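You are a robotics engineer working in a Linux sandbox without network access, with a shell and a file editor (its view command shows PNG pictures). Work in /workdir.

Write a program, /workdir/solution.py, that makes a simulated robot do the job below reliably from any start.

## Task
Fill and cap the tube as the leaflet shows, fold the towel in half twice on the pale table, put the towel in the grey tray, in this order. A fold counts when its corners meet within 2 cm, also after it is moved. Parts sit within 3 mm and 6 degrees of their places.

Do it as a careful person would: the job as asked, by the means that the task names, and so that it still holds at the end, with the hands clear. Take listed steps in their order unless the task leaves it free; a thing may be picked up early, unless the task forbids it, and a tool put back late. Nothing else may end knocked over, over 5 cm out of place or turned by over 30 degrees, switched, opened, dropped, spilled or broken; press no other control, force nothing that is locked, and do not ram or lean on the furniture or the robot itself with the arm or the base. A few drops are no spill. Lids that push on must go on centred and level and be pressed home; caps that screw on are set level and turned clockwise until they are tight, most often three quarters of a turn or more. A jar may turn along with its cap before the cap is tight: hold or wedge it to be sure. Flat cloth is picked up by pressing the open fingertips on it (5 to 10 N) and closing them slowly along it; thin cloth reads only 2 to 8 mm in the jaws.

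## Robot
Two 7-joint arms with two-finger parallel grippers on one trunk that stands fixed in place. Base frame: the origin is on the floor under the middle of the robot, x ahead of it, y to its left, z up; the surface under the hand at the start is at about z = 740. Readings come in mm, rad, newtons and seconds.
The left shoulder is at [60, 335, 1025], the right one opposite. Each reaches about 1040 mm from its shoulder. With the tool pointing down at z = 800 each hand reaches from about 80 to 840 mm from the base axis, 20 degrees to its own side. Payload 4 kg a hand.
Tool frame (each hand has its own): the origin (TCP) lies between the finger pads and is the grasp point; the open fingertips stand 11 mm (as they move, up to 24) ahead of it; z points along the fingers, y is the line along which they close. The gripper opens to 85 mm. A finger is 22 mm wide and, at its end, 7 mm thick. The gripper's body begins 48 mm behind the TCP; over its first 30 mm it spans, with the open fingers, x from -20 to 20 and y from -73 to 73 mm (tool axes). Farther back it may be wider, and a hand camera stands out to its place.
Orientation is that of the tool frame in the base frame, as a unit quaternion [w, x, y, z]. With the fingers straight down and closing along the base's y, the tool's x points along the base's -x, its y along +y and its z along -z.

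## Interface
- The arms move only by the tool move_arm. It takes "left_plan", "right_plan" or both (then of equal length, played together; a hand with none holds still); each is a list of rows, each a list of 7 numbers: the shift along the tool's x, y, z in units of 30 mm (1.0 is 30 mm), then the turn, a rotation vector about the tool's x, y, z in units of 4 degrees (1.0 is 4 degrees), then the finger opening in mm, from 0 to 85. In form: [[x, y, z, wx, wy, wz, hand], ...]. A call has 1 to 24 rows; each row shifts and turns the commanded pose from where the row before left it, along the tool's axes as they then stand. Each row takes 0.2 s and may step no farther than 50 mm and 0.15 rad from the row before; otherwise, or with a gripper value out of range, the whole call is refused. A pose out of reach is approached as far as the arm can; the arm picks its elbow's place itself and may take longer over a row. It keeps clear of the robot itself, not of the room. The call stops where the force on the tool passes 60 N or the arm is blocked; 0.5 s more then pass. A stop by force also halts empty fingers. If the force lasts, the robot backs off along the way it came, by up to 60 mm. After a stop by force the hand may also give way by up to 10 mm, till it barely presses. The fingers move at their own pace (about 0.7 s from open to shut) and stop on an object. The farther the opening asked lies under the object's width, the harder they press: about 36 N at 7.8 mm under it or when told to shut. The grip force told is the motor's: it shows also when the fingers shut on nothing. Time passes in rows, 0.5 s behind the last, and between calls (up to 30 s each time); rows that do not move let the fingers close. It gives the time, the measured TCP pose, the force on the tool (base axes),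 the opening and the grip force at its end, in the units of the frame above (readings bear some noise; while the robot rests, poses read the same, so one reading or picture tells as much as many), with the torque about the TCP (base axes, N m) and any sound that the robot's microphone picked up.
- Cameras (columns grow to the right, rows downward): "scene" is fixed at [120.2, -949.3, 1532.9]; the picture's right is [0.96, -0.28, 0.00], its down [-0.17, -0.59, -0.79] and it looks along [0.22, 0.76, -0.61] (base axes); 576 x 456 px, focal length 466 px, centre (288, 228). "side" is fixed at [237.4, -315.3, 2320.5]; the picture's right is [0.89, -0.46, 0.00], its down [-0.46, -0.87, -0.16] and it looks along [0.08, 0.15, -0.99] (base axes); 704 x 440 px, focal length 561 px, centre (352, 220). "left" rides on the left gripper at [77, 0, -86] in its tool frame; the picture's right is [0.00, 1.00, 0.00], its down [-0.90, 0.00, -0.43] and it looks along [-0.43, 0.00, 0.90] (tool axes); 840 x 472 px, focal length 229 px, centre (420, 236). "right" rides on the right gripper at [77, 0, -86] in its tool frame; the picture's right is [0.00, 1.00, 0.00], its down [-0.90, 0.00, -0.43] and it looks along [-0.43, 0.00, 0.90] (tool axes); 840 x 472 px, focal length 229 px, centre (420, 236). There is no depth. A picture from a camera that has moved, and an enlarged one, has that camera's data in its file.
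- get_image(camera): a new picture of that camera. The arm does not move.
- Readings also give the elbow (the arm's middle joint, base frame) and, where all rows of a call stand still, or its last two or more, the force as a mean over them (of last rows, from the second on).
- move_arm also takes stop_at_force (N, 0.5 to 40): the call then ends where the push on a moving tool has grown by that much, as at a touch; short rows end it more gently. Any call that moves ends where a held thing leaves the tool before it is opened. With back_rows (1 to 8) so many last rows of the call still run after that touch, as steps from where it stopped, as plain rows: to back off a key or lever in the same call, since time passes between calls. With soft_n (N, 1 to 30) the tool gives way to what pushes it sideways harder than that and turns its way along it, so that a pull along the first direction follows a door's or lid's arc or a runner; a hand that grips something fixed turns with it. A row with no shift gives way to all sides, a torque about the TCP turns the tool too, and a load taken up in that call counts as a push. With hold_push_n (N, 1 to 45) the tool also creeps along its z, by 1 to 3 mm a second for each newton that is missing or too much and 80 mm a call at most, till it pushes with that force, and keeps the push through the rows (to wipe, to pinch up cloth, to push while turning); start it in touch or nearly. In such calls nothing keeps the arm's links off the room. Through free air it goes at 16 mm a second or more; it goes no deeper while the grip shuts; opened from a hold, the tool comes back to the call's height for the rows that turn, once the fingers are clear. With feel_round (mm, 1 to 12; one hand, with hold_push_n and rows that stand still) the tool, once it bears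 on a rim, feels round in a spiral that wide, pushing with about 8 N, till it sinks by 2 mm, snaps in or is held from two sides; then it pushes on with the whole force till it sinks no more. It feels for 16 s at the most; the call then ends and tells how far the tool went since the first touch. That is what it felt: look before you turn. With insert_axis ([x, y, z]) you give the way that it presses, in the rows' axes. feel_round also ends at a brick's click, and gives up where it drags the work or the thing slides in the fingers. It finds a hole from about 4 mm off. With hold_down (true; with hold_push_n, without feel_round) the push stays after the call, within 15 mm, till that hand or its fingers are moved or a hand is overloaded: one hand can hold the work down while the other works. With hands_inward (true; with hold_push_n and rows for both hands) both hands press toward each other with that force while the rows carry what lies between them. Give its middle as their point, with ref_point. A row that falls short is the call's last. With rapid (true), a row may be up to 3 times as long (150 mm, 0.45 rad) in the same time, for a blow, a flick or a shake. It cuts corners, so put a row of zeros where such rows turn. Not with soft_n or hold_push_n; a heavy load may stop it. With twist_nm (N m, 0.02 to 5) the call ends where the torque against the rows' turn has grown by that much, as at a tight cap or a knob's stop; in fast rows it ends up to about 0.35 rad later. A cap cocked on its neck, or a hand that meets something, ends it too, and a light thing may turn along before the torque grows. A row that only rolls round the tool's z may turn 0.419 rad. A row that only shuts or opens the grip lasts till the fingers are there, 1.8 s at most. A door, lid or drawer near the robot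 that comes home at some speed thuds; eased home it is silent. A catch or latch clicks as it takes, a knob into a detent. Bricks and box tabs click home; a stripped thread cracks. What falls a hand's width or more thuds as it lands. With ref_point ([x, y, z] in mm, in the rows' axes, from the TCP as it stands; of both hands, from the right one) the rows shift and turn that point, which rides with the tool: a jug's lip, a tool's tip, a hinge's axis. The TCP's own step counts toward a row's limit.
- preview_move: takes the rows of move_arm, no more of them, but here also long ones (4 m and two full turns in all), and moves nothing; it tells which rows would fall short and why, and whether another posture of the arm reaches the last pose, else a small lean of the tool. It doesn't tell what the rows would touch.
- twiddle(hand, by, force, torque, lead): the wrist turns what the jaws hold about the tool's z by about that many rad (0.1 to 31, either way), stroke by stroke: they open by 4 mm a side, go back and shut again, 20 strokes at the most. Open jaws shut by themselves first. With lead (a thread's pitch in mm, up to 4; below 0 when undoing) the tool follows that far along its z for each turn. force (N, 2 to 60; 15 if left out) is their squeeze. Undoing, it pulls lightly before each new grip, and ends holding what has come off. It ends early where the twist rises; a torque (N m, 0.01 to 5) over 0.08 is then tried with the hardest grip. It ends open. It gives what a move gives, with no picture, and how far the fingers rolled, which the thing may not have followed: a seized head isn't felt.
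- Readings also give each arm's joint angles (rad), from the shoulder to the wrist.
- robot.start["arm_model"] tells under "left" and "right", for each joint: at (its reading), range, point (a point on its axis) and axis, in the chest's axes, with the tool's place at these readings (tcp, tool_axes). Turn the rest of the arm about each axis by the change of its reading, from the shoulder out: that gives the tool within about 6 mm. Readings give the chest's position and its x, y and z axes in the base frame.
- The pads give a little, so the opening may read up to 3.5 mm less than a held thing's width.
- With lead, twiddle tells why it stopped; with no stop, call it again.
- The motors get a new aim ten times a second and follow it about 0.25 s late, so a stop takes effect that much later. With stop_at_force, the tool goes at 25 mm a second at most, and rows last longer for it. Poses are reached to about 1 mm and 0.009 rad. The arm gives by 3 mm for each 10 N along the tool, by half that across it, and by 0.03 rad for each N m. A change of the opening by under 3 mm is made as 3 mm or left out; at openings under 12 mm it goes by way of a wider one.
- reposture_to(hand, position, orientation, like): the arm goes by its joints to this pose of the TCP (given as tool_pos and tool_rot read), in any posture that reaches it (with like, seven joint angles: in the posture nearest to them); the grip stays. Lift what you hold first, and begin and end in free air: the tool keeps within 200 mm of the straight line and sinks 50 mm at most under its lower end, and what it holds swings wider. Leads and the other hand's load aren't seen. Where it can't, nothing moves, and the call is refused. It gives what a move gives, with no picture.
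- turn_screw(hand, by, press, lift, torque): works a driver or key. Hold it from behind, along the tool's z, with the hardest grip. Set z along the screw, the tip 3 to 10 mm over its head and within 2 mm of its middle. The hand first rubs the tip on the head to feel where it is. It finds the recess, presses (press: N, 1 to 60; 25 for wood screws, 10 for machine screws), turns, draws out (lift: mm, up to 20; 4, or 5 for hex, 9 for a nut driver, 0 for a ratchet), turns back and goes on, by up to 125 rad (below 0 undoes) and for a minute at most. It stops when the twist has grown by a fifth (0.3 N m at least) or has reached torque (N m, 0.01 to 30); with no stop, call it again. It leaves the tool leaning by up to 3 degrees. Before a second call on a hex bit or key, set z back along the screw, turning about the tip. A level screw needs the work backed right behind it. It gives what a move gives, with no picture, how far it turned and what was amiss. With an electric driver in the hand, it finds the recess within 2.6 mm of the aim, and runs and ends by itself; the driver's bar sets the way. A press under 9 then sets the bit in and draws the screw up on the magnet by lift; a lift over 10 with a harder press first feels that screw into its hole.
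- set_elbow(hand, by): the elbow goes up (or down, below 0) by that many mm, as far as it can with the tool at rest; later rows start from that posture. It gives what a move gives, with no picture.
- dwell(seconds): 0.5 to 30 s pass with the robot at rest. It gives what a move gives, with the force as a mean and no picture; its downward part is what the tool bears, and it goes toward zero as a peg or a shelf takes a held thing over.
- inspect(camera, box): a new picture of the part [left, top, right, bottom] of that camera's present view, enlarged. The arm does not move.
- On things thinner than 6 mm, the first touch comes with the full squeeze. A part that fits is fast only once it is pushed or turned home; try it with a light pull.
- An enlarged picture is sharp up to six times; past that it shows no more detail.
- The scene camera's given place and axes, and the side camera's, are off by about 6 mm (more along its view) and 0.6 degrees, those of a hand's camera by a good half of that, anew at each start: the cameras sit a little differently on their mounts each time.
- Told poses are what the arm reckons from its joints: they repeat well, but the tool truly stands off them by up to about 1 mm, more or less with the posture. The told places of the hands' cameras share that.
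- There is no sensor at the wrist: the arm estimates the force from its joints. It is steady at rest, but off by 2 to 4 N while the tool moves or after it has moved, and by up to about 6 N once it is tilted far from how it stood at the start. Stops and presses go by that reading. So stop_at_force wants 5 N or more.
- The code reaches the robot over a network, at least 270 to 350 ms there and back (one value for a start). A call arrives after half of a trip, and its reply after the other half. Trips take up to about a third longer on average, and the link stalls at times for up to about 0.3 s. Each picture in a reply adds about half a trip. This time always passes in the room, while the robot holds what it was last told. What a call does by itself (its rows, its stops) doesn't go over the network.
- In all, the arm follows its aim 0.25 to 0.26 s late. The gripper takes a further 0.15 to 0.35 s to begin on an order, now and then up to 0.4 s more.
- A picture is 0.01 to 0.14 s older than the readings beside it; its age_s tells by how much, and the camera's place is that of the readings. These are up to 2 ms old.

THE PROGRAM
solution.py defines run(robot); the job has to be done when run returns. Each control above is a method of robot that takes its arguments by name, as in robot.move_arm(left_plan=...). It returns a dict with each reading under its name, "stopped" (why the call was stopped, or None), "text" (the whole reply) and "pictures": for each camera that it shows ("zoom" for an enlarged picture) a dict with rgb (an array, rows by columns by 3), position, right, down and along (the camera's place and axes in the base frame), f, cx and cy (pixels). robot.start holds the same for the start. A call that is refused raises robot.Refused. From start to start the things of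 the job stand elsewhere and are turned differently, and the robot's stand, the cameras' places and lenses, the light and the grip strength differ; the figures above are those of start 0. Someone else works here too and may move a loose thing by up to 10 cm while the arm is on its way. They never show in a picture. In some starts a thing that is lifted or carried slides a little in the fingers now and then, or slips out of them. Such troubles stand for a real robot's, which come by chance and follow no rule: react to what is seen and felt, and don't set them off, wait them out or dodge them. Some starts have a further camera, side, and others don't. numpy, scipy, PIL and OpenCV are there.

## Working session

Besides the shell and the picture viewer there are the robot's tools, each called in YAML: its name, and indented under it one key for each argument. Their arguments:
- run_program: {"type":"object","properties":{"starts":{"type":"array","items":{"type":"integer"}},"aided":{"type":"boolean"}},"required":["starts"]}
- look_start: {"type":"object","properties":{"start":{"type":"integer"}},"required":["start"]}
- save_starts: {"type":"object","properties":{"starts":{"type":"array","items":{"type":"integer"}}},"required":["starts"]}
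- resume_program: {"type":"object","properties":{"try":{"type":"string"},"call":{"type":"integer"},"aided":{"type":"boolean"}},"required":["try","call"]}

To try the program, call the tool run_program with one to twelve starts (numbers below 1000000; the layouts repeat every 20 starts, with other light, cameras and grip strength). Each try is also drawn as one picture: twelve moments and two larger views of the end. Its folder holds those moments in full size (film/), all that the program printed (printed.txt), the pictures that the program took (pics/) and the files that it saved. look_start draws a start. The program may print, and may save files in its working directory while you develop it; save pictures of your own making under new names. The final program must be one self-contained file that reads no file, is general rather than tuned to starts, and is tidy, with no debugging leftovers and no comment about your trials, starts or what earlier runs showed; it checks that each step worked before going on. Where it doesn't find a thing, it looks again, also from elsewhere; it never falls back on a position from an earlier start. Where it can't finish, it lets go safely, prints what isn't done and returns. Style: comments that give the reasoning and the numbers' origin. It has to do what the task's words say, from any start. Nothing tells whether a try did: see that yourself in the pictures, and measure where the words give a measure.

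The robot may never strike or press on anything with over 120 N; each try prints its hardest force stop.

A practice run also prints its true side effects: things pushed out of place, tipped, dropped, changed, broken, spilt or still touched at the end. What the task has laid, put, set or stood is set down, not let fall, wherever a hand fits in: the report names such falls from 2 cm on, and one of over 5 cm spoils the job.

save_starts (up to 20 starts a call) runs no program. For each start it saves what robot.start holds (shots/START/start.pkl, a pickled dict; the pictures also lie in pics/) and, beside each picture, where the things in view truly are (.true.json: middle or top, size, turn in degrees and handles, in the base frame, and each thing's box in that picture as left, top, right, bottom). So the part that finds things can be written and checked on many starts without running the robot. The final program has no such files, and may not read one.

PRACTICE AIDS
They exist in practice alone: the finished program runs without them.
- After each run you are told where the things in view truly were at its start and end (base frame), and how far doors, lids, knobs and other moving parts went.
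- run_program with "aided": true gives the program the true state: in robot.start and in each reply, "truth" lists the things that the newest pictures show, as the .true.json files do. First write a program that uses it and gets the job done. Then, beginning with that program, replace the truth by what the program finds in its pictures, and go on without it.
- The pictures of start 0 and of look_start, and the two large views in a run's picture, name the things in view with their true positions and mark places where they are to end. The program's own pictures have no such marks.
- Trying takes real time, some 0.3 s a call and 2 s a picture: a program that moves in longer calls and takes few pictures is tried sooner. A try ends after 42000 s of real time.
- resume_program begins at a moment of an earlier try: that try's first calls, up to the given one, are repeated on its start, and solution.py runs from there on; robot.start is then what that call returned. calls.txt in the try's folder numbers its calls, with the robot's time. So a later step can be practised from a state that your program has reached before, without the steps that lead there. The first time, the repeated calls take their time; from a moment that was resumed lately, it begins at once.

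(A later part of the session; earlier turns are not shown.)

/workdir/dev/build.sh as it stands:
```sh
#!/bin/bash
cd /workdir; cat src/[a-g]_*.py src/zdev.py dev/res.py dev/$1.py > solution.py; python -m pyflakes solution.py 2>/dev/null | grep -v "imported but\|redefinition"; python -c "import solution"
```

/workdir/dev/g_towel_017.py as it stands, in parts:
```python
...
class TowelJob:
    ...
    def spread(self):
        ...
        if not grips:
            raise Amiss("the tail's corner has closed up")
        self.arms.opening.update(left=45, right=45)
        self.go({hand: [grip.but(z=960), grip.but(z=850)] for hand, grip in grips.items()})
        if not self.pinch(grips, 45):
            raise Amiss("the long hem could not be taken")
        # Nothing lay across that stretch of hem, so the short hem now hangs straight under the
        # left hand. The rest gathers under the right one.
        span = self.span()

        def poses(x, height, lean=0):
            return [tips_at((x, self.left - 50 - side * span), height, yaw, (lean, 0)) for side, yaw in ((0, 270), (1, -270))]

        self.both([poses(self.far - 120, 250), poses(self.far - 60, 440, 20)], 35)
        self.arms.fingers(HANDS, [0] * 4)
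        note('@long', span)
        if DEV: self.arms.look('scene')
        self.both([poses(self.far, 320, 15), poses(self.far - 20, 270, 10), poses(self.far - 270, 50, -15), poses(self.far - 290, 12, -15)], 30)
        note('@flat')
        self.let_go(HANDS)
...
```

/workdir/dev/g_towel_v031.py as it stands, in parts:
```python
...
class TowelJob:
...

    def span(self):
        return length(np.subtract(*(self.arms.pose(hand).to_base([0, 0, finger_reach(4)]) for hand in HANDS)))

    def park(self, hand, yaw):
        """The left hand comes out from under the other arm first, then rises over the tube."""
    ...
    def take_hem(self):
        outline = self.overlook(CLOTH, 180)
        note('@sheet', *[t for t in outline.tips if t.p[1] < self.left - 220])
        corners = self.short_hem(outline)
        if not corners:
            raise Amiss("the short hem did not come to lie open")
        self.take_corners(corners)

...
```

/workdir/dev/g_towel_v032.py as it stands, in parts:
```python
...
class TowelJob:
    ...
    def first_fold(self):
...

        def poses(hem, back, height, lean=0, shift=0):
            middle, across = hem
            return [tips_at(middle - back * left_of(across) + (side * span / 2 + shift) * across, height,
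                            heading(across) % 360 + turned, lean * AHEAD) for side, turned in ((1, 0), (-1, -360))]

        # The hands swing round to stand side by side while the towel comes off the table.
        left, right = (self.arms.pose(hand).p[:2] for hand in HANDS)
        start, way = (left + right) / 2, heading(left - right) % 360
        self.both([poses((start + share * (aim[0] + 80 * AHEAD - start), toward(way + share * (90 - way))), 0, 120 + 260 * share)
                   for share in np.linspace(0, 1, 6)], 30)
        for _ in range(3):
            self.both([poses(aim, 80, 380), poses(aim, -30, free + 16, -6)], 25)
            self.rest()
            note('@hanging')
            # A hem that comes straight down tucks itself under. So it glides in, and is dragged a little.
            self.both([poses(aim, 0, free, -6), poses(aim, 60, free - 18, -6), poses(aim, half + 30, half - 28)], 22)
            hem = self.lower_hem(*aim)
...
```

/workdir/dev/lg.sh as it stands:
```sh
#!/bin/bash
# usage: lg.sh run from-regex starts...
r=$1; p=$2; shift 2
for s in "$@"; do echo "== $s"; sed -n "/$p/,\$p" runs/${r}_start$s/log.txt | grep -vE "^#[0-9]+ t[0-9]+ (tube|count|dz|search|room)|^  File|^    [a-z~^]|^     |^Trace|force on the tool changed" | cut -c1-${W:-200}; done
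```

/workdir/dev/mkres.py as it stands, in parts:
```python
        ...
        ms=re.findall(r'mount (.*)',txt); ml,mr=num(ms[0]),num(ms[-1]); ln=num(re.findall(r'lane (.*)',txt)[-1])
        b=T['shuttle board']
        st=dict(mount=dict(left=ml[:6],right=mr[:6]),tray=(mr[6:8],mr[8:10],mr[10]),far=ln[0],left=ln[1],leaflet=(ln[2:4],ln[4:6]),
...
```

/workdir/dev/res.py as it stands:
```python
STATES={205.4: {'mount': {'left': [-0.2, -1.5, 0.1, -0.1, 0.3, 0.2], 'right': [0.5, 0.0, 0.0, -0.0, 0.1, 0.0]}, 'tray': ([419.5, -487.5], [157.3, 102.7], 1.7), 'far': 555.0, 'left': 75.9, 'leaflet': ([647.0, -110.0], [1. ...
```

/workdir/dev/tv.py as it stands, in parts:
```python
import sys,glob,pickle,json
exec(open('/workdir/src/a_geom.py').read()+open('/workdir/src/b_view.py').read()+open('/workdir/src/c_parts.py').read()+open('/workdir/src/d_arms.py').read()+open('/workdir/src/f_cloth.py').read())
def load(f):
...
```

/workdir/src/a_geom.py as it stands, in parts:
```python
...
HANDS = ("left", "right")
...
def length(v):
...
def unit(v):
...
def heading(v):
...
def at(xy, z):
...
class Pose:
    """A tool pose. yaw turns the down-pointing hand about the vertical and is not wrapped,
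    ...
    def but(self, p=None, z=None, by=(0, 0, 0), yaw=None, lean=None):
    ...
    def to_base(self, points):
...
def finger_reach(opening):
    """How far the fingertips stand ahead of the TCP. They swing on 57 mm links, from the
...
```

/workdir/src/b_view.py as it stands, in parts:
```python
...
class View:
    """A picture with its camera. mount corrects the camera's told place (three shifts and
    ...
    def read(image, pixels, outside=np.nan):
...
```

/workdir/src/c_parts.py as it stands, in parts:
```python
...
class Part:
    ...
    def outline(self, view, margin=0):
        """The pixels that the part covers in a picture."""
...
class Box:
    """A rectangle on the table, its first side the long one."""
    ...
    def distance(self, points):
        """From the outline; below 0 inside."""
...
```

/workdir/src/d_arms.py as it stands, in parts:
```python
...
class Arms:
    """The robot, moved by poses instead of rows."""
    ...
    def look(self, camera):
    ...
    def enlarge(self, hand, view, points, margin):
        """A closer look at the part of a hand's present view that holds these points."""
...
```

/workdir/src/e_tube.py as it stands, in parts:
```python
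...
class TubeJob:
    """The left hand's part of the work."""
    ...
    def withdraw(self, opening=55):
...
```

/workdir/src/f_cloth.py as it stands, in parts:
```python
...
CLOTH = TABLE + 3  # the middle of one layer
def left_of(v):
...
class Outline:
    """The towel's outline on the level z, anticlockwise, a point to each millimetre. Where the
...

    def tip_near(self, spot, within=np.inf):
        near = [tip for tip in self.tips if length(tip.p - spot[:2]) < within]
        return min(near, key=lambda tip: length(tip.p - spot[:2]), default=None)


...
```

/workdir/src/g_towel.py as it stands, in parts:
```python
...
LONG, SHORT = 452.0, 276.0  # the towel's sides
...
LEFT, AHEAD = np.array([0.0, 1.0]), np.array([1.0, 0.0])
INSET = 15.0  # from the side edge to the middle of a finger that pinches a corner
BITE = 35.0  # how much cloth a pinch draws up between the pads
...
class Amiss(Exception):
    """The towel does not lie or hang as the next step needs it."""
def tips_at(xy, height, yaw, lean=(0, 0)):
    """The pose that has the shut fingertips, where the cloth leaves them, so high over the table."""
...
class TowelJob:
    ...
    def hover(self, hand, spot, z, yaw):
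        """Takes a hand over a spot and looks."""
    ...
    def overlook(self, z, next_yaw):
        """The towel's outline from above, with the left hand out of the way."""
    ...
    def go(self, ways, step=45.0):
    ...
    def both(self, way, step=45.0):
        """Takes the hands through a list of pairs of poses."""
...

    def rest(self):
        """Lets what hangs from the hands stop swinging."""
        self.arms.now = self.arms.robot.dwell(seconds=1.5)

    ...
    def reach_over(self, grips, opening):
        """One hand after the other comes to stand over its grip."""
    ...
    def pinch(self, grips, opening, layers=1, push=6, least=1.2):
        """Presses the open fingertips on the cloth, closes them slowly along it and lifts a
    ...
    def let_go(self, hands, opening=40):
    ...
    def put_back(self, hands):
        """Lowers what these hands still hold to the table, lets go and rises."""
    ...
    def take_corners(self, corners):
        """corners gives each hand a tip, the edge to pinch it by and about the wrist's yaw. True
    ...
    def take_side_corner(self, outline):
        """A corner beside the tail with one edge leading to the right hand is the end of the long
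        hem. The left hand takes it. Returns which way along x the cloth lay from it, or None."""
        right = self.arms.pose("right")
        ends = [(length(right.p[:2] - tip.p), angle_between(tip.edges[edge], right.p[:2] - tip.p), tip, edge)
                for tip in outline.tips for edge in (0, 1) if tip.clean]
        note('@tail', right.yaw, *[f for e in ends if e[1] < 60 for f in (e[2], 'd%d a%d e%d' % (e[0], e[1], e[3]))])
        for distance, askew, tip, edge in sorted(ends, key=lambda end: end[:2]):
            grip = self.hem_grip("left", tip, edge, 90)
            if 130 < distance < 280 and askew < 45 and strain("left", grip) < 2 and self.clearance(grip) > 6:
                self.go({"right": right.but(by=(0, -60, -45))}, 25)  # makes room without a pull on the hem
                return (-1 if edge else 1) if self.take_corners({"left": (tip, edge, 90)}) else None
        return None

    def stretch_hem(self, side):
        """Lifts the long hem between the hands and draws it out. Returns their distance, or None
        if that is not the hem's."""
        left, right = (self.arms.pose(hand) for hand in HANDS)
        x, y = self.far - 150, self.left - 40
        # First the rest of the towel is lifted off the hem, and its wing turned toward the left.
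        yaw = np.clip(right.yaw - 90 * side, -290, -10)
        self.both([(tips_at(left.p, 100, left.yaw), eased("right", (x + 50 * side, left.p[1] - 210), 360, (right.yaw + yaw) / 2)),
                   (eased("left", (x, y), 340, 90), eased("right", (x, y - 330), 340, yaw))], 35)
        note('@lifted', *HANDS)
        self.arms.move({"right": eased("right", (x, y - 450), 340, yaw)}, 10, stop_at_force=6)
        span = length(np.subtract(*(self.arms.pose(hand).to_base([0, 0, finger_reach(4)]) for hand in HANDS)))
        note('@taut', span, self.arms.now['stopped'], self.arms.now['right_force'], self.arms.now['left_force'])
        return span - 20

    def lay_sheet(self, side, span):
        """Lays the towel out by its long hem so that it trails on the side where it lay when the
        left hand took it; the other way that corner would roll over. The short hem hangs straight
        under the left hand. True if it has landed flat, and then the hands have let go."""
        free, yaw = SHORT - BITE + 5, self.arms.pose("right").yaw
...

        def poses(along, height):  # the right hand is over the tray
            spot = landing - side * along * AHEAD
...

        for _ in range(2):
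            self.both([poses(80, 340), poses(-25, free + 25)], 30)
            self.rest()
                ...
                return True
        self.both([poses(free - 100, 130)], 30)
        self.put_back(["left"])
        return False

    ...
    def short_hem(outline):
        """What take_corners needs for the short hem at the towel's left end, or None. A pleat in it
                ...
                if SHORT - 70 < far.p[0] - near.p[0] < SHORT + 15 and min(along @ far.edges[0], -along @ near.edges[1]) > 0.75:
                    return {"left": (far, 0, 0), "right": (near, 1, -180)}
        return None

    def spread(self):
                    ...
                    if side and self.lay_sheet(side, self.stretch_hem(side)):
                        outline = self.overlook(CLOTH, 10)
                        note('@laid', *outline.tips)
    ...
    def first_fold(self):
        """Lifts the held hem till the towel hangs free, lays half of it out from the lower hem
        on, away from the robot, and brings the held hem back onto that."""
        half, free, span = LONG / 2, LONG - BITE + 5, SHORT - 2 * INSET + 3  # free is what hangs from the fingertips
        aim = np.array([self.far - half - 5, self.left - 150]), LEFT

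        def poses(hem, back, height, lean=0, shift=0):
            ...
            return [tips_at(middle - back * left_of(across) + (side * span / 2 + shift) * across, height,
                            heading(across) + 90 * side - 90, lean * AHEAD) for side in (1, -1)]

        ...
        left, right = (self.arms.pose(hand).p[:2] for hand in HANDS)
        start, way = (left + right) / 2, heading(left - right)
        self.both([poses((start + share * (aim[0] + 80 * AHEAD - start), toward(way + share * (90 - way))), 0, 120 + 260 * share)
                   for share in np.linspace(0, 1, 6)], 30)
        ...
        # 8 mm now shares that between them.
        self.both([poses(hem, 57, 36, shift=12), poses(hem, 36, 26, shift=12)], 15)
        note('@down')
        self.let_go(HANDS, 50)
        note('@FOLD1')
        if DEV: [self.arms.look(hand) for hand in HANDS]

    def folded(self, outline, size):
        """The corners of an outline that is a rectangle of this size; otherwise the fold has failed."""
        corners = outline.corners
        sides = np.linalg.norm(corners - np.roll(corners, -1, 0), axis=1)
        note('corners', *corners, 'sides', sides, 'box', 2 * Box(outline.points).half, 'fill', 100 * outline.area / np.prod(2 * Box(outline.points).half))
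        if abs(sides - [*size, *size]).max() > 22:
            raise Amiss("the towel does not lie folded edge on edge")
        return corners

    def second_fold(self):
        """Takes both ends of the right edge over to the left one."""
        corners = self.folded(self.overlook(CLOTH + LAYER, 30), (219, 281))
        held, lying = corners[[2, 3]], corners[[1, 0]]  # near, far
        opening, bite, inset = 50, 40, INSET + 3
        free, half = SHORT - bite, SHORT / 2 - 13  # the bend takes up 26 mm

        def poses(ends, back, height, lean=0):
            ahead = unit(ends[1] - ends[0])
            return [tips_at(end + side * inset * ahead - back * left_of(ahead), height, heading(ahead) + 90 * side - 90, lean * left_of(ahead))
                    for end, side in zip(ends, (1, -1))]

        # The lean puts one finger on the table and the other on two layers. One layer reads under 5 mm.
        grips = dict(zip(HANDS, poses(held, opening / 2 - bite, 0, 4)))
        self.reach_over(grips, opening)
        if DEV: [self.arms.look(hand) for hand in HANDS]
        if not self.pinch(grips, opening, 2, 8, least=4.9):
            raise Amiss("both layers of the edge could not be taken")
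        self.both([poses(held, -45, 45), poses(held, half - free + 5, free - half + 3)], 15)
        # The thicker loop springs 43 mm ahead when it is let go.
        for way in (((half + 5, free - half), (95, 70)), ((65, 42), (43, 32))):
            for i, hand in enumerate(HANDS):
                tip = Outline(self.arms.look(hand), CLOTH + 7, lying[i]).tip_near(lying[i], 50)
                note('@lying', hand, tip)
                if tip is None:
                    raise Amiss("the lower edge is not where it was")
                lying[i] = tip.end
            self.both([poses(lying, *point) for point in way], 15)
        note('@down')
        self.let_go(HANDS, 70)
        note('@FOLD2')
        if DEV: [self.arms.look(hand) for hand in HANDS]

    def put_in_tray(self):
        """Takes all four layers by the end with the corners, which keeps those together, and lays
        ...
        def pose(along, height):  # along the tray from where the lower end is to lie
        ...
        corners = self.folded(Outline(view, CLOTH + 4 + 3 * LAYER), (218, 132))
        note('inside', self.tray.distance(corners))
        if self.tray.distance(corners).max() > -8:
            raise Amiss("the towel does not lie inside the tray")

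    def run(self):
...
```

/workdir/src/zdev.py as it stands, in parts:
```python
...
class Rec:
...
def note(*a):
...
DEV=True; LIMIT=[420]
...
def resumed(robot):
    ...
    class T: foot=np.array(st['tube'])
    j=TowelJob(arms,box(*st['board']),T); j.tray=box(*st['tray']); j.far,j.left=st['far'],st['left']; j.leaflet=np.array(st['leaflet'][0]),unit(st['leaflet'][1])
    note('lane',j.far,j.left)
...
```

View /tmp/c.png

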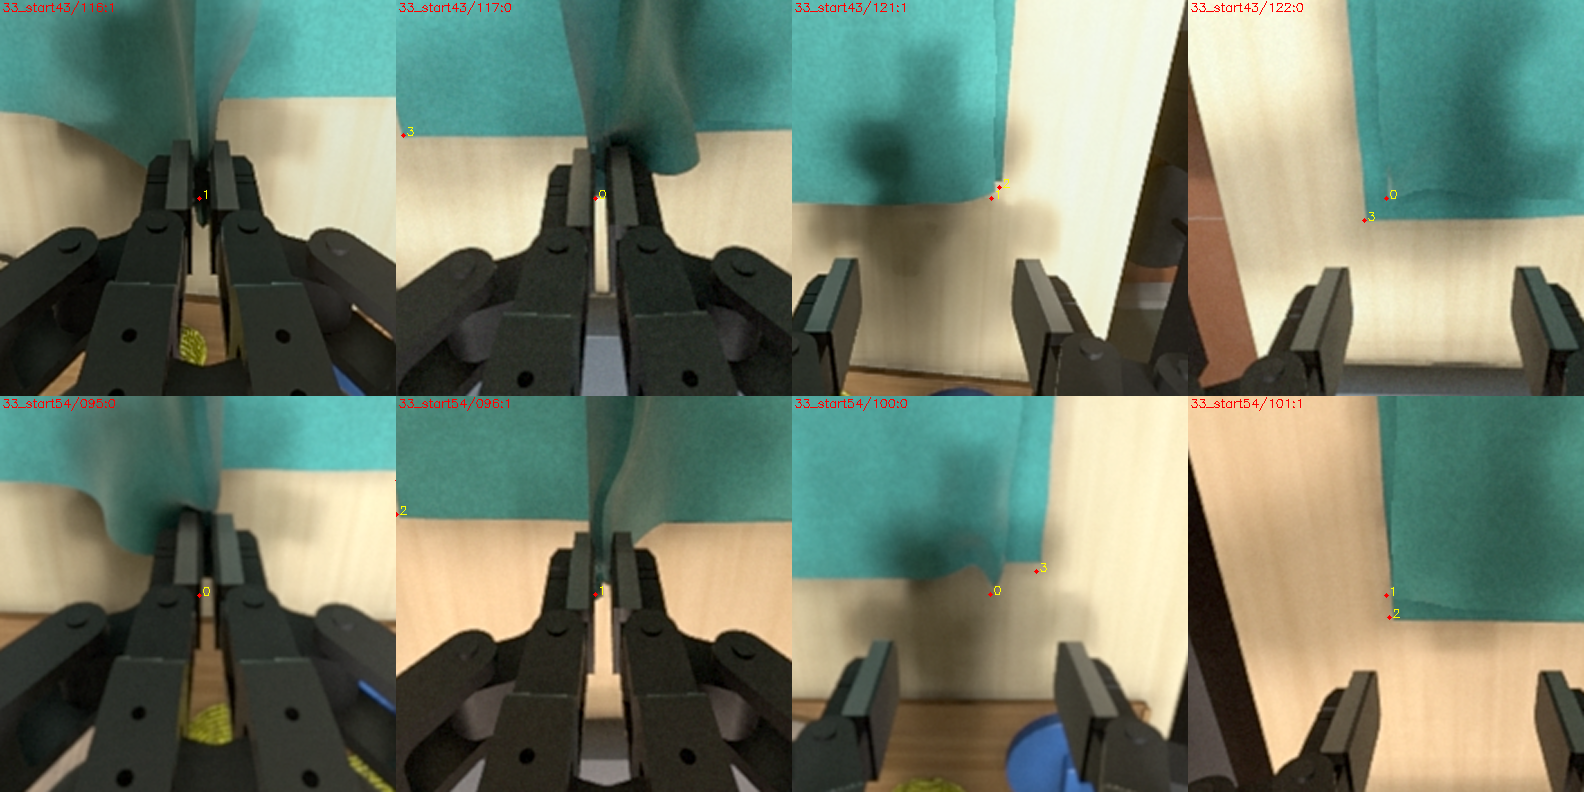

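```bash
cd /workdir
grep -h "@taut" runs/033_start*/log.txt | cut -c1-140; grep -h "mount\| dz" runs/033_start43/log.txt; tail -5 runs/033_start43/calls.txt; sed -n 98,102p runs/033_start43/calls.txt | cut -c1-150
python - <<'E'
s=open('dev/mkres.py').read()
s=s.replace("        b=T['shuttle board']","        dz=re.findall(r' dz (.*)',txt); dz=float(dz[0]) if dz else 0; ml[1]+=0.43*dz; ml[2]-=0.9*dz\n        b=T['shuttle board']")
open('dev/mkres.py','w').write(s)
s=open('src/zdev.py').read()
s=s.replace("j.far,j.left=st['far'],st['left'];","j.far,j.left=st['far'],st['left']; j.limit=j.far; LIMIT[0]+=t;")
open('src/zdev.py','w').write(s)
s=open('src/g_towel.py').read()
s=s.replace('''return {"left": (far, 0, 0), "right": (near, 1, -180)}''','''return {"left": (near, 1, 180), "right": (far, 0, -180)}''')
s=s.replace('''heading(across) + 90 * side - 90, lean * AHEAD) for side in (1, -1)]''','''heading(across) % 360 + turned, lean * AHEAD) for side, turned in ((1, 0), (-1, -360))]''')
s=s.replace("heading(left - right)\n","heading(left - right) % 360\n")
s=s.replace("self.overlook(CLOTH, 10)","self.overlook(CLOTH, 180)")
s=s.replace("poses(hem, 57, 36, shift=12), poses(hem, 36, 26, shift=12)","poses(hem, V['back'] + 25, V['h'] + 12, shift=10), poses(hem, V['back'], V['h'], shift=10)")
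s=s.replace('''        note('@down')
        self.let_go(HANDS, 50)
        note('@FOLD1')''','''        note('@down')
        self.let_go(HANDS, 75)
        note('@FOLD1')''')
open('src/g_towel.py','w').write(s)
E
python dev/mkres.py 033_start43:100:laid 033_start54:78:laid
cat > dev/x34.py <<'E'
V=dict(back=30,h=18)
def job(robot):
    j,stage=resumed(robot)
    hem=j.short_hem(j.overlook(CLOTH,180))
    j.arms.go("left",j.arms.pose("left").but(yaw=180))
    note('took',j.take_corners(hem))
    j.first_fold()
E
dev/build.sh x34
```

```text
#55 t139 @taut 449.7 None [-0.2, 2.0, -0.1] [-0.6, -1.3, 0.2] | 394,-96,216 404,-27,248 486,-421,125 406,-488,371
#88 t228 @taut 384.8 stopped in row 8 (right hand): the force on the tool changed by as much as was asked; the commanded pose now lies on th
#67 t146 @taut 389.2 stopped in row 8 (right hand): the force on the tool changed by as much as was asked; the commanded pose now lies on th
#8 t13 mount [-3.   1.9 -2.2 -0.1 -0.   0.2]
#11 t17 dz 1.5
#20 t39 mount [-1.9  1.7  0.4 -0.  -0.   0.1] [ 426.1 -509.8] [158.1 103.1] -2.0
163 402.7 s move_arm
164 404.4 s move_arm
165 406.8 s move_arm
166 408.6 s move_arm
167 409.0 s get_image
98 254.5 s move_arm
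99 256.6 s set_elbow
100 256.9 s get_image
101 261.1 s move_arm
102 264.5 s move_armTraceback (most recent call last):
  File "/workdir/dev/mkres.py", line 28, in <module>
    out[round(r['time_s'],1)]=st; print(a,r['time_s'],st['yaw'],st['opening'])
              ~^^^^^^^^^^
KeyError: 'time_s'
```

```bash
cd /workdir; sed -n 75,79p runs/033_start54/calls.txt; python dev/mkres.py 033_start43:99:laid 033_start54:77:laid; cat dev/x34.py; dev/build.sh x34; grep -n "V\['back'\]\|near, 1, 180\|% 360" src/g_towel.py | cut -c1-170
```

```text
75 166.0 s move_arm
76 169.3 s move_arm
77 172.5 s set_elbow
78 172.9 s get_image
79 177.1 s move_arm
033_start43:99:laid 256.6 {'left': 9.984162332183278, 'right': -90.0} {'left': 50.0, 'right': 50.0}
033_start54:77:laid 172.5 {'left': 10.554812165814404, 'right': -89.91901657954148} {'left': 50.0, 'right': 50.0}
V=dict(back=30,h=18)
def job(robot):
    j,stage=resumed(robot)
    hem=j.short_hem(j.overlook(CLOTH,180))
    j.arms.go("left",j.arms.pose("left").but(yaw=180))
    note('took',j.take_corners(hem))
    j.first_fold()
312:                    return {"left": (near, 1, 180), "right": (far, 0, -180)}
369:                            heading(across) % 360 + turned, lean * AHEAD) for side, turned in ((1, 0), (-1, -360))]
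373:        start, way = (left + right) / 2, heading(left - right) % 360
394:        self.both([poses(hem, V['back'] + 25, V['h'] + 12, shift=10), poses(hem, V['back'], V['h'], shift=10)], 15)
```

resume_program:
  try: "033_start43"
  call: 99
  aided: true

```text
start 43: the program ran to its end; ended at 308 s after 25 calls; force stops 0; side effects: none; picture: runs/034_start43/film.png
truly, at the start (base frame, mm): clear tube middle [545.0, 127.0, 837.0], turned -50.0 degrees; practice shuttle middle [357.0, 282.0, 790.0], turned 83.0 degrees; practice shuttle middle [486.0, 328.0, 787.0], turned -88.0 degrees; practice shuttle middle [556.0, 256.0, 790.0], turned 83.0 degrees; practice shuttle middle [443.0, 168.0, 790.0], turned 83.0 degrees; pull cap middle [340.0, 181.0, 761.0], turned 83.0 degrees; towel middle [452.0, -79.0, 762.0], its own corners [[365.0, -63.0, 743.0], [446.0, -25.0, 744.0], [437.0, 15.0, 770.0], [530.0, -229.0, 764.0]], 26% lying open; pale table top [665.0, -125.0, 740.0], turned -90.0 degrees; grey tray top [427.0, -510.0, 744.0], turned 88.0 degrees; shuttle board middle [450.0, 217.0, 746.0], turned -97.0 degrees
truly, at the end (base frame, mm): clear tube middle [545.0, 127.0, 837.0], turned -50.0 degrees; practice shuttle middle [357.0, 282.0, 790.0], turned 83.0 degrees; practice shuttle middle [486.0, 328.0, 787.0], turned -88.0 degrees; practice shuttle middle [556.0, 256.0, 790.0], turned 83.0 degrees; practice shuttle middle [443.0, 168.0, 790.0], turned 83.0 degrees; pull cap middle [340.0, 181.0, 761.0], turned 83.0 degrees; towel middle [405.0, -149.0, 746.0], its own corners [[297.0, -8.0, 748.0], [297.0, -279.0, 752.0], [295.0, -292.0, 743.0], [294.0, -15.0, 743.0]], 51% lying open; pale table top [665.0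, -125.0, 740.0], turned -90.0 degrees; grey tray top [427.0, -510.0, 744.0], turned 88.0 degrees; grey tray middle [427.0, -510.0, 755.0], turned -92.0 degrees; shuttle board middle [450.0, 217.0, 746.0], turned -97.0 degrees
```

resume_program:
  try: "033_start54"
  call: 77
  aided: true

```text
start 54: the program ran to its end; ended at 227 s after 25 calls; force stops 0; side effects: none; picture: runs/035_start54/film.png
truly, at the start (base frame, mm): clear tube middle [449.0, 117.0, 835.0], turned 77.0 degrees; practice shuttle middle [269.0, 289.0, 790.0], turned 89.0 degrees; practice shuttle middle [356.0, 329.0, 790.0], turned 60.0 degrees; practice shuttle middle [465.0, 318.0, 790.0], turned -156.0 degrees; practice shuttle middle [359.0, 235.0, 790.0], turned -160.0 degrees; pull cap middle [264.0, 187.0, 761.0], turned 89.0 degrees; towel middle [480.0, -131.0, 762.0], its own corners [[391.0, -133.0, 743.0], [465.0, -79.0, 743.0], [443.0, -48.0, 774.0], [597.0, -256.0, 751.0]], 25% lying open; pale table top [615.0, -125.0, 740.0], turned -90.0 degrees; grey tray top [387.0, -486.0, 744.0], turned 90.0 degrees; shuttle board middle [368.0, 235.0, 746.0], turned -91.0 degrees
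truly, at the end (base frame, mm): clear tube middle [450.0, 183.0, 837.0], turned 77.0 degrees; practice shuttle middle [269.0, 289.0, 790.0], turned 89.0 degrees; practice shuttle middle [356.0, 329.0, 790.0], turned 60.0 degrees; practice shuttle middle [465.0, 318.0, 790.0], turned -156.0 degrees; practice shuttle middle [359.0, 235.0, 790.0], turned -160.0 degrees; pull cap middle [264.0, 187.0, 761.0], turned 89.0 degrees; towel middle [377.0, -94.0, 746.0], its own corners [[263.0, -220.0, 747.0], [276.0, 52.0, 752.0], [267.0, 33.0, 743.0], [269.0, -241.0, 748.0]], 53% lying open; pale table top [615.0, -125.0, 740.0], turned -90.0 degrees; grey tray top [387.0, -486.0, 744.0], turned 90.0 degrees; shuttle board middle [368.0, 235.0, 746.0], turned -91.0 degrees; grey tray middle [387.0, -486.0, 755.0], turned -90.0 degrees; tube leaflet middle [684.0, -75.0, 873.0], turned -79.0 degrees
```

```bash
cd /workdir; W=210 dev/lg.sh 034 lane 43;  W=210 dev/lg.sh 035 lane 54; ls runs/034_start43 runs/035_start54 | grep png | tr '\n' ' '
```

```text
== 43
#99 t257 lane 555.0 1.9
#105 t272 @corner left <286,-21 a91 r541/179 C> | 284,-22,0 556,-12,2 557,-445,5 283,-450,4
#106 t272 @corner right <556,-12 a89 r288/432 C> | 284,-22,0 556,-12,2 557,-445,5 283,-450,4
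#109 t280 @pinched left right | 286,-34,-1 556,-23,-1 568,-438,20 294,-440,4 | l 302,-35,1 w3.6/25 r 543,-25,1 w4.8/24
#110 t281 took True
#113 t290 @hanging | 294,-12,433 295,-284,433 253,-288,13 255,-14,16 | l 296,-24,435 w3.2/24 r 297,-272,435 w4.4/25
#116 t295 @landed <308,-14 a89 r216/273 C> <308,-291 a89 r253/296 C> | 578,-11,192 581,-284,193 310,-292,0 309,-14,0
#119 t300 @landed <310,-15 a90 r158/76 C> <309,-289 a89 r256/140 C> | 405,-5,64 406,-278,65 310,-291,0 309,-14,0
#120 t303 @down | 340,-5,14 341,-278,13 295,-292,0 294,-15,1 | l 340,-17,17 w3.2/24 r 340,-266,15 w4.4/24
#122 t307 @FOLD1 | 297,-8,5 297,-279,9 295,-292,0 294,-15,0
== 54
#77 t172 lane 509.4 58.1
#83 t188 @corner left <244,11 a93 r371/177 C> | 518,37,0 243,12,3 392,-345,0 541,-367,52
#84 t188 @corner right <515,36 a91 r191/315 C> | 518,37,0 243,12,3 392,-345,0 541,-367,52
#87 t197 @pinched left right | 518,24,3 246,-3,5 391,-345,0 553,-379,36 | l 262,-2,2 w5.0/27 r 502,22,1 w3.6/27
#88 t199 took True
#91 t208 @hanging | 241,-223,423 250,45,439 252,28,11 225,-240,21 | l 251,33,435 w5.0/27 r 251,-216,435 w2.3/28
#94 t213 @landed <284,36 a93 r207/241 C> <277,-235 a90 r235/273 C> | 528,-223,183 534,45,197 283,36,0 279,-238,5
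#97 t218 @landed <286,36 a92 r154/96 C> <278,-235 a91 r250/138 C> | 367,-222,54 381,45,71 283,36,0 279,-238,5
#98 t222 @down | 300,-222,5 317,46,19 267,33,0 268,-241,5 | l 316,34,15 w5.0/28 r 308,-214,16 w2.6/28
#100 t226 @FOLD1 | 263,-220,4 276,52,9 267,33,0 269,-241,5
101_right.png 105_left.png 106_right.png 115_left.png 116_right.png 118_left.png 119_right.png 123_left.png 124_right.png film.png 079_right.png 083_left.png 084_right.png 093_left.png 094_right.png 096_left.png 097_right.png 101_left.png 102_right.png film.png 
```

```bash
cd /workdir; for d in runs/032_start* runs/033_start* runs/034* runs/035* runs/018_start* runs/013_start*; do f=$(ls $d/0*.png 2>/dev/null | head -1); l=$(ls $d/[0-9]*.png | tail -1); echo $d $(stat -c %y $f | cut -c9-19) $(stat -c %y $l | cut -c9-19) $(stat -c %y $d/film.png | cut -c9-19) $(tail -1 $d/calls.txt); done
```

```text
runs/032_start23 29 13:05:43 29 14:16:16 01 00:00:00 203 531.4 s get_image
runs/032_start25 29 13:05:44 29 13:39:42 01 00:00:00 104 267.5 s get_image
runs/032_start31 29 13:05:43 29 15:49:20 01 00:00:00 416 1093.5 s move_arm
runs/032_start35 29 13:05:44 29 15:45:02 01 00:00:00 349 919.9 s get_image
runs/032_start39 29 13:05:44 29 15:16:42 01 00:00:00 318 796.1 s get_image
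runs/033_start43 29 16:13:41 29 17:02:27 01 00:00:00 167 409.0 s get_image
runs/033_start54 29 16:13:41 29 16:46:23 01 00:00:00 143 316.5 s get_image
runs/034_start43 29 17:52:49 01 00:00:00 124 307.8 s get_image
runs/035_start54 29 18:10:51 29 18:16:55 01 00:00:00 102 227.0 s get_image
runs/018_start0 29 07:33:07 29 08:37:03 01 00:00:00 135 331.2 s move_arm
runs/018_start1 29 07:33:58 29 08:46:47 01 00:00:00 187 457.3 s move_arm
runs/018_start14 29 07:33:07 29 07:49:17 01 00:00:00 69 141.7 s move_arm
runs/018_start17 29 07:33:10 29 08:28:38 01 00:00:00 127 300.1 s move_arm
runs/018_start18 29 07:33:09 29 08:27:32 01 00:00:00 141 327.8 s move_arm
runs/018_start2 29 07:34:01 29 08:23:14 01 00:00:00 108 273.5 s move_arm
runs/018_start3 29 07:33:10 29 08:22:04 01 00:00:00 125 311.4 s move_arm
runs/018_start6 29 07:33:08 29 08:33:42 01 00:00:00 140 373.1 s move_arm
runs/018_start7 29 07:34:00 29 08:27:18 01 00:00:00 126 312.2 s move_arm
runs/018_start8 29 07:34:02 29 08:16:33 01 00:00:00 115 277.8 s move_arm
runs/013_start0 29 04:15:34 29 04:23:40 01 00:00:00 97 142.3 s move_arm
runs/013_start1 29 04:15:34 29 04:35:55 01 00:00:00 252 376.9 s move_arm
runs/013_start13 29 04:15:35 29 04:28:23 01 00:00:00 149 202.2 s get_image
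runs/013_start16 29 04:15:35 29 04:18:29 01 00:00:00 31 52.5 s inspect
runs/013_start18 29 04:15:34 29 04:27:20 01 00:00:00 136 191.9 s get_image
runs/013_start5 29 04:16:14 29 04:27:06 01 00:00:00 133 197.2 s move_arm
runs/013_start8 29 04:15:36 29 04:28:47 01 00:00:00 158 211.6 s get_imagestat: missing operand
Try 'stat --help' for more information.
```

```bash
cd /workdir
python - <<'E'
s=open('src/f_cloth.py').read()
s=s.replace('''    def tip_near(self''','''    def corner_at(self, spot, *ways):
        """Where the two edges meet that leave from about this spot in these ways, or None. The
        outline's own point would not do for layers that lie a little askew."""
        for _ in range(2):
            for way in ways:
                along, aside = ((self.points - spot) @ np.transpose([way, left_of(way)])).T
                edge = aside[(18 < along) & (along < 65) & (abs(aside) < 40)]
                if len(edge) < 25:
                    return None
                spot = spot + np.median(edge) * left_of(way)
        return spot

    def tip_near(self''')
open('src/f_cloth.py','w').write(s)

s=open('src/g_towel.py').read()
s=s.replace('''for tip in outline.tips for edge in (0, 1) if tip.clean]''','''for tip in outline.tips for edge in (0, 1) if tip.clean and tip.p[1] > right.p[1] + 70]''')
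s=s.replace('''        span = length(np.subtract(*(self.arms.pose(hand).to_base([0, 0, finger_reach(4)]) for hand in HANDS)))
        note('@taut', span, self.arms.now['stopped'], self.arms.now['right_force'], self.arms.now['left_force'])
        return span - 20
''','''        span = self.span()
        note('@taut', span, self.arms.now['right_force'])
        return span - 15 if span < 435 else None
''')
s=s.replace('''    def rest(self):''','''    def span(self):
        return length(np.subtract(*(self.arms.pose(hand).to_base([0, 0, finger_reach(4)]) for hand in HANDS)))

    def rest(self):''')
s=s.replace('''        for _ in range(2):
            self.both([poses(80, 340)''','''        for _ in range(2 if span else 0):
            self.both([poses(80, 340)''')
s=s.replace('''        self.both([poses(free - 100, 130)], 30)
        self.put_back(["left"])''','''        span = 330
        self.both([poses(free - 100, 130)], 30)
        self.put_back(["left"])''')
s=s.replace("LONG - BITE + 5, SHORT - 2 * INSET + 3  # free is what hangs from the fingertips","LONG - BITE + 5, max(self.span(), 240)  # free is what hangs from the fingertips")
s=s.replace("poses(hem, V['back'] + 25, V['h'] + 12, shift=10), poses(hem, V['back'], V['h'], shift=10)","poses(hem, 60, 32, shift=12), poses(hem, 37, 18, shift=12)")
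a=s.index('    def folded(self'); b=s.index('    def put_in_tray')
s=s[:a]+'''    def folded(self, outline, size):
        """The corners of an outline that is a rectangle of this size; otherwise the fold has failed."""
        rough = outline.corners
        corners = [outline.corner_at(rough[i], unit(rough[i - 1] - rough[i]), unit(rough[i - 3] - rough[i])) for i in range(4)]
        if any(corner is None for corner in corners):
            raise Amiss("the folded towel has no straight edges")
        sides = np.linalg.norm(corners - np.roll(corners, -1, 0), axis=1)
        note('corners', *corners, 'sides', sides, 'box', 2 * Box(outline.points).half, 'fill', 100 * outline.area / np.prod(2 * Box(outline.points).half))
        if abs(sides - [*size, *size]).max() > 22:
            raise Amiss("the towel does not lie folded edge on edge")
        return np.array(corners)

    def second_fold(self):
        """Takes both ends of the right edge over to the left one."""
        corners = self.folded(self.overlook(CLOTH + 2, 30), (222, 284))
        held, lying = corners[[2, 3]], corners[[1, 0]]  # near, far
        opening, bite, inset = 53, 43, INSET + 3
        free, half = SHORT - 40, SHORT / 2 - 13  # the bend takes up 26 mm
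        span = length(held[1] - held[0]) - 2 * inset - 3

        def poses(edge, back, height, lean=0):
            ahead = unit(edge[1] - edge[0])
            return [tips_at(edge[0] + along * ahead - back * left_of(ahead), height, heading(ahead) + turned, lean * left_of(ahead))
                    for along, turned in ((inset, 0), (inset + span, -180))]

        # The lean puts one finger on the table and the other on two layers. One layer reads under 5 mm.
        grips = dict(zip(HANDS, poses(held, opening / 2 - bite, 0, 4)))
        self.reach_over(grips, opening)
        if DEV: [self.arms.look(hand) for hand in HANDS]
        if not self.pinch(grips, opening, 2, 8, least=4.9):
            raise Amiss("both layers of the edge could not be taken")
        self.both([poses(held, -45, 45), poses(held, half - free + 5, free - half + 3)], 15)
        # The lower layer's edge springs 32 mm ahead when it is let go, and is to lie 9 mm short.
        for way in (((half + 5, free - half), (95, 70)), ((65, 42), (41, 32))):
            ahead = unit(lying[1] - lying[0])
            seen = [Outline(self.arms.look(hand), CLOTH + 4, spot).corner_at(spot, side * ahead, -left_of(ahead))
                    for hand, spot, side in zip(HANDS, lying, (1, -1))]
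            note('@lying', *seen)
            if any(corner is None for corner in seen):
                raise Amiss("the lower edge is not where it was")
            lying = np.array(seen)
            self.both([poses(lying, *point) for point in way], 15)
        note('@down')
        self.let_go(HANDS, 70)
        note('@FOLD2')
        if DEV: [self.arms.look(hand) for hand in HANDS]

'''+s[b:]
s=s.replace('''        note('inside', self.tray.distance(corners))
''','''        note('inside', self.tray.distance(corners))
        if DEV: [self.arms.enlarge("right", self.hover("right", corners[1] + d, z, yaw), [at(corners[1], 755)], 50) for d, z, yaw in (([0, -77], 860, -90), ([-15, 15], 830, -45))]
''')
open('src/g_towel.py','w').write(s)
s=open('src/e_tube.py').read()
print(s[-330:])
E
cat > dev/x36.py <<'E'
def job(robot):
    global ROUNDS,ATTEMPTS,YAWS
    LIMIT[0]=720
    ROUNDS=1; ATTEMPTS=2; YAWS=(-250,-205,-70,-160,-290,-115)
    arms=Arms(robot)
    arms.go("right", Pose([400, -400, 1080], -10))
    tj=TubeJob(arms)
    try: tj.run()
    except Failed as e:
        note('TUBEFAIL',e); tj.withdraw()
    TowelJob(arms,tj.board,tj.tube).run()
E
dev/build.sh x36
cat > /tmp/t.py <<'E'
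exec(open('/workdir/dev/tv.py').read())
for f,z in (('033_start43/125_right',745),('033_start54/104_right',745),('033_start43/151_right',758),('033_start43/167_right',762)):
    p=load('/workdir/runs/'+f); o=Outline(View(p),z); r=o.corners
    print([o.corner_at(r[i],unit(r[i-1]-r[i]),unit(r[i-3]-r[i])).round() for i in range(4)], r.round().tolist())
for f,spot,side in (('033_start43/138_left',(327,-12),1),('033_start43/141_left',(327,-12),1),('033_start43/139_right',(545,-10),-1),('033_start43/142_right',(545,-10),-1),('033_start54/114_left',(292,40),1),('033_start54/117_left',(292,40),1)):
    p=load('/workdir/runs/'+f); spot=np.array(spot,float); print(f,Outline(View(p),747,spot).corner_at(spot,side*np.array([1.,0]),np.array([0,-1.])))
E
python /tmp/t.py
```

```text
left").to_base(held.foot), self.tube.top[2] + 30)), 10)
        raise Failed("the cap did not click home")

    def run(self):
        self.survey()
        self.stand_tube()
        self.fill()
        self.stand_tube()
        self.put_cap_on()
        self.hover(self.tube.top, 1030, self.arms.yaw['left'])
        note('end')

[array([546.,  -5.]), array([324.,  -3.]), array([ 326., -292.]), array([ 552., -283.])] [[546.0, -7.0], [328.0, -9.0], [329.0, -289.0], [552.0, -283.0]]
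[array([517.,  46.]), array([292.,  44.]), array([ 292., -228.]), array([ 511., -232.])] [[517.0, 44.0], [294.0, 39.0], [293.0, -226.0], [511.0, -231.0]]
[array([549., -23.]), array([326., -20.]), array([ 322., -172.]), array([ 551., -156.])] [[546.0, -26.0], [333.0, -26.0], [326.0, -169.0], [550.0, -153.0]]
[array([ 540., -423.]), array([ 318., -430.]), array([ 322., -589.]), array([ 563., -564.])] [[535.0, -428.0], [329.0, -433.0], [329.0, -586.0], [558.0, -559.0]]
033_start43/138_left [321.         -24.29084059]
033_start43/141_left [320.89968722 -24.        ]
033_start43/139_right [549.00013508 -25.86249622]
033_start43/142_right [550. -26.]
033_start54/114_left [282.03109024  32.02344881]
033_start54/117_left [282.          31.15151134]
```

```bash
cd /workdir && ls && cat dev/x36.py && wc -l src/*.py && python -c "import ast;ast.parse(open('solution.py').read())"
```

```text
__pycache__
dev
pics
runs
shots
solution.py
src
start0
view
def job(robot):
    global ROUNDS,ATTEMPTS,YAWS
    LIMIT[0]=720
    ROUNDS=1; ATTEMPTS=2; YAWS=(-250,-205,-70,-160,-290,-115)
    arms=Arms(robot)
    arms.go("right", Pose([400, -400, 1080], -10))
    tj=TubeJob(arms)
    try: tj.run()
    except Failed as e:
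        note('TUBEFAIL',e); tj.withdraw()
    TowelJob(arms,tj.board,tj.tube).run()
  104 src/a_geom.py
  165 src/b_view.py
  225 src/c_parts.py
  130 src/d_arms.py
  492 src/e_tube.py
  137 src/f_cloth.py
  501 src/g_towel.py
   67 src/zdev.py
 1821 total
```

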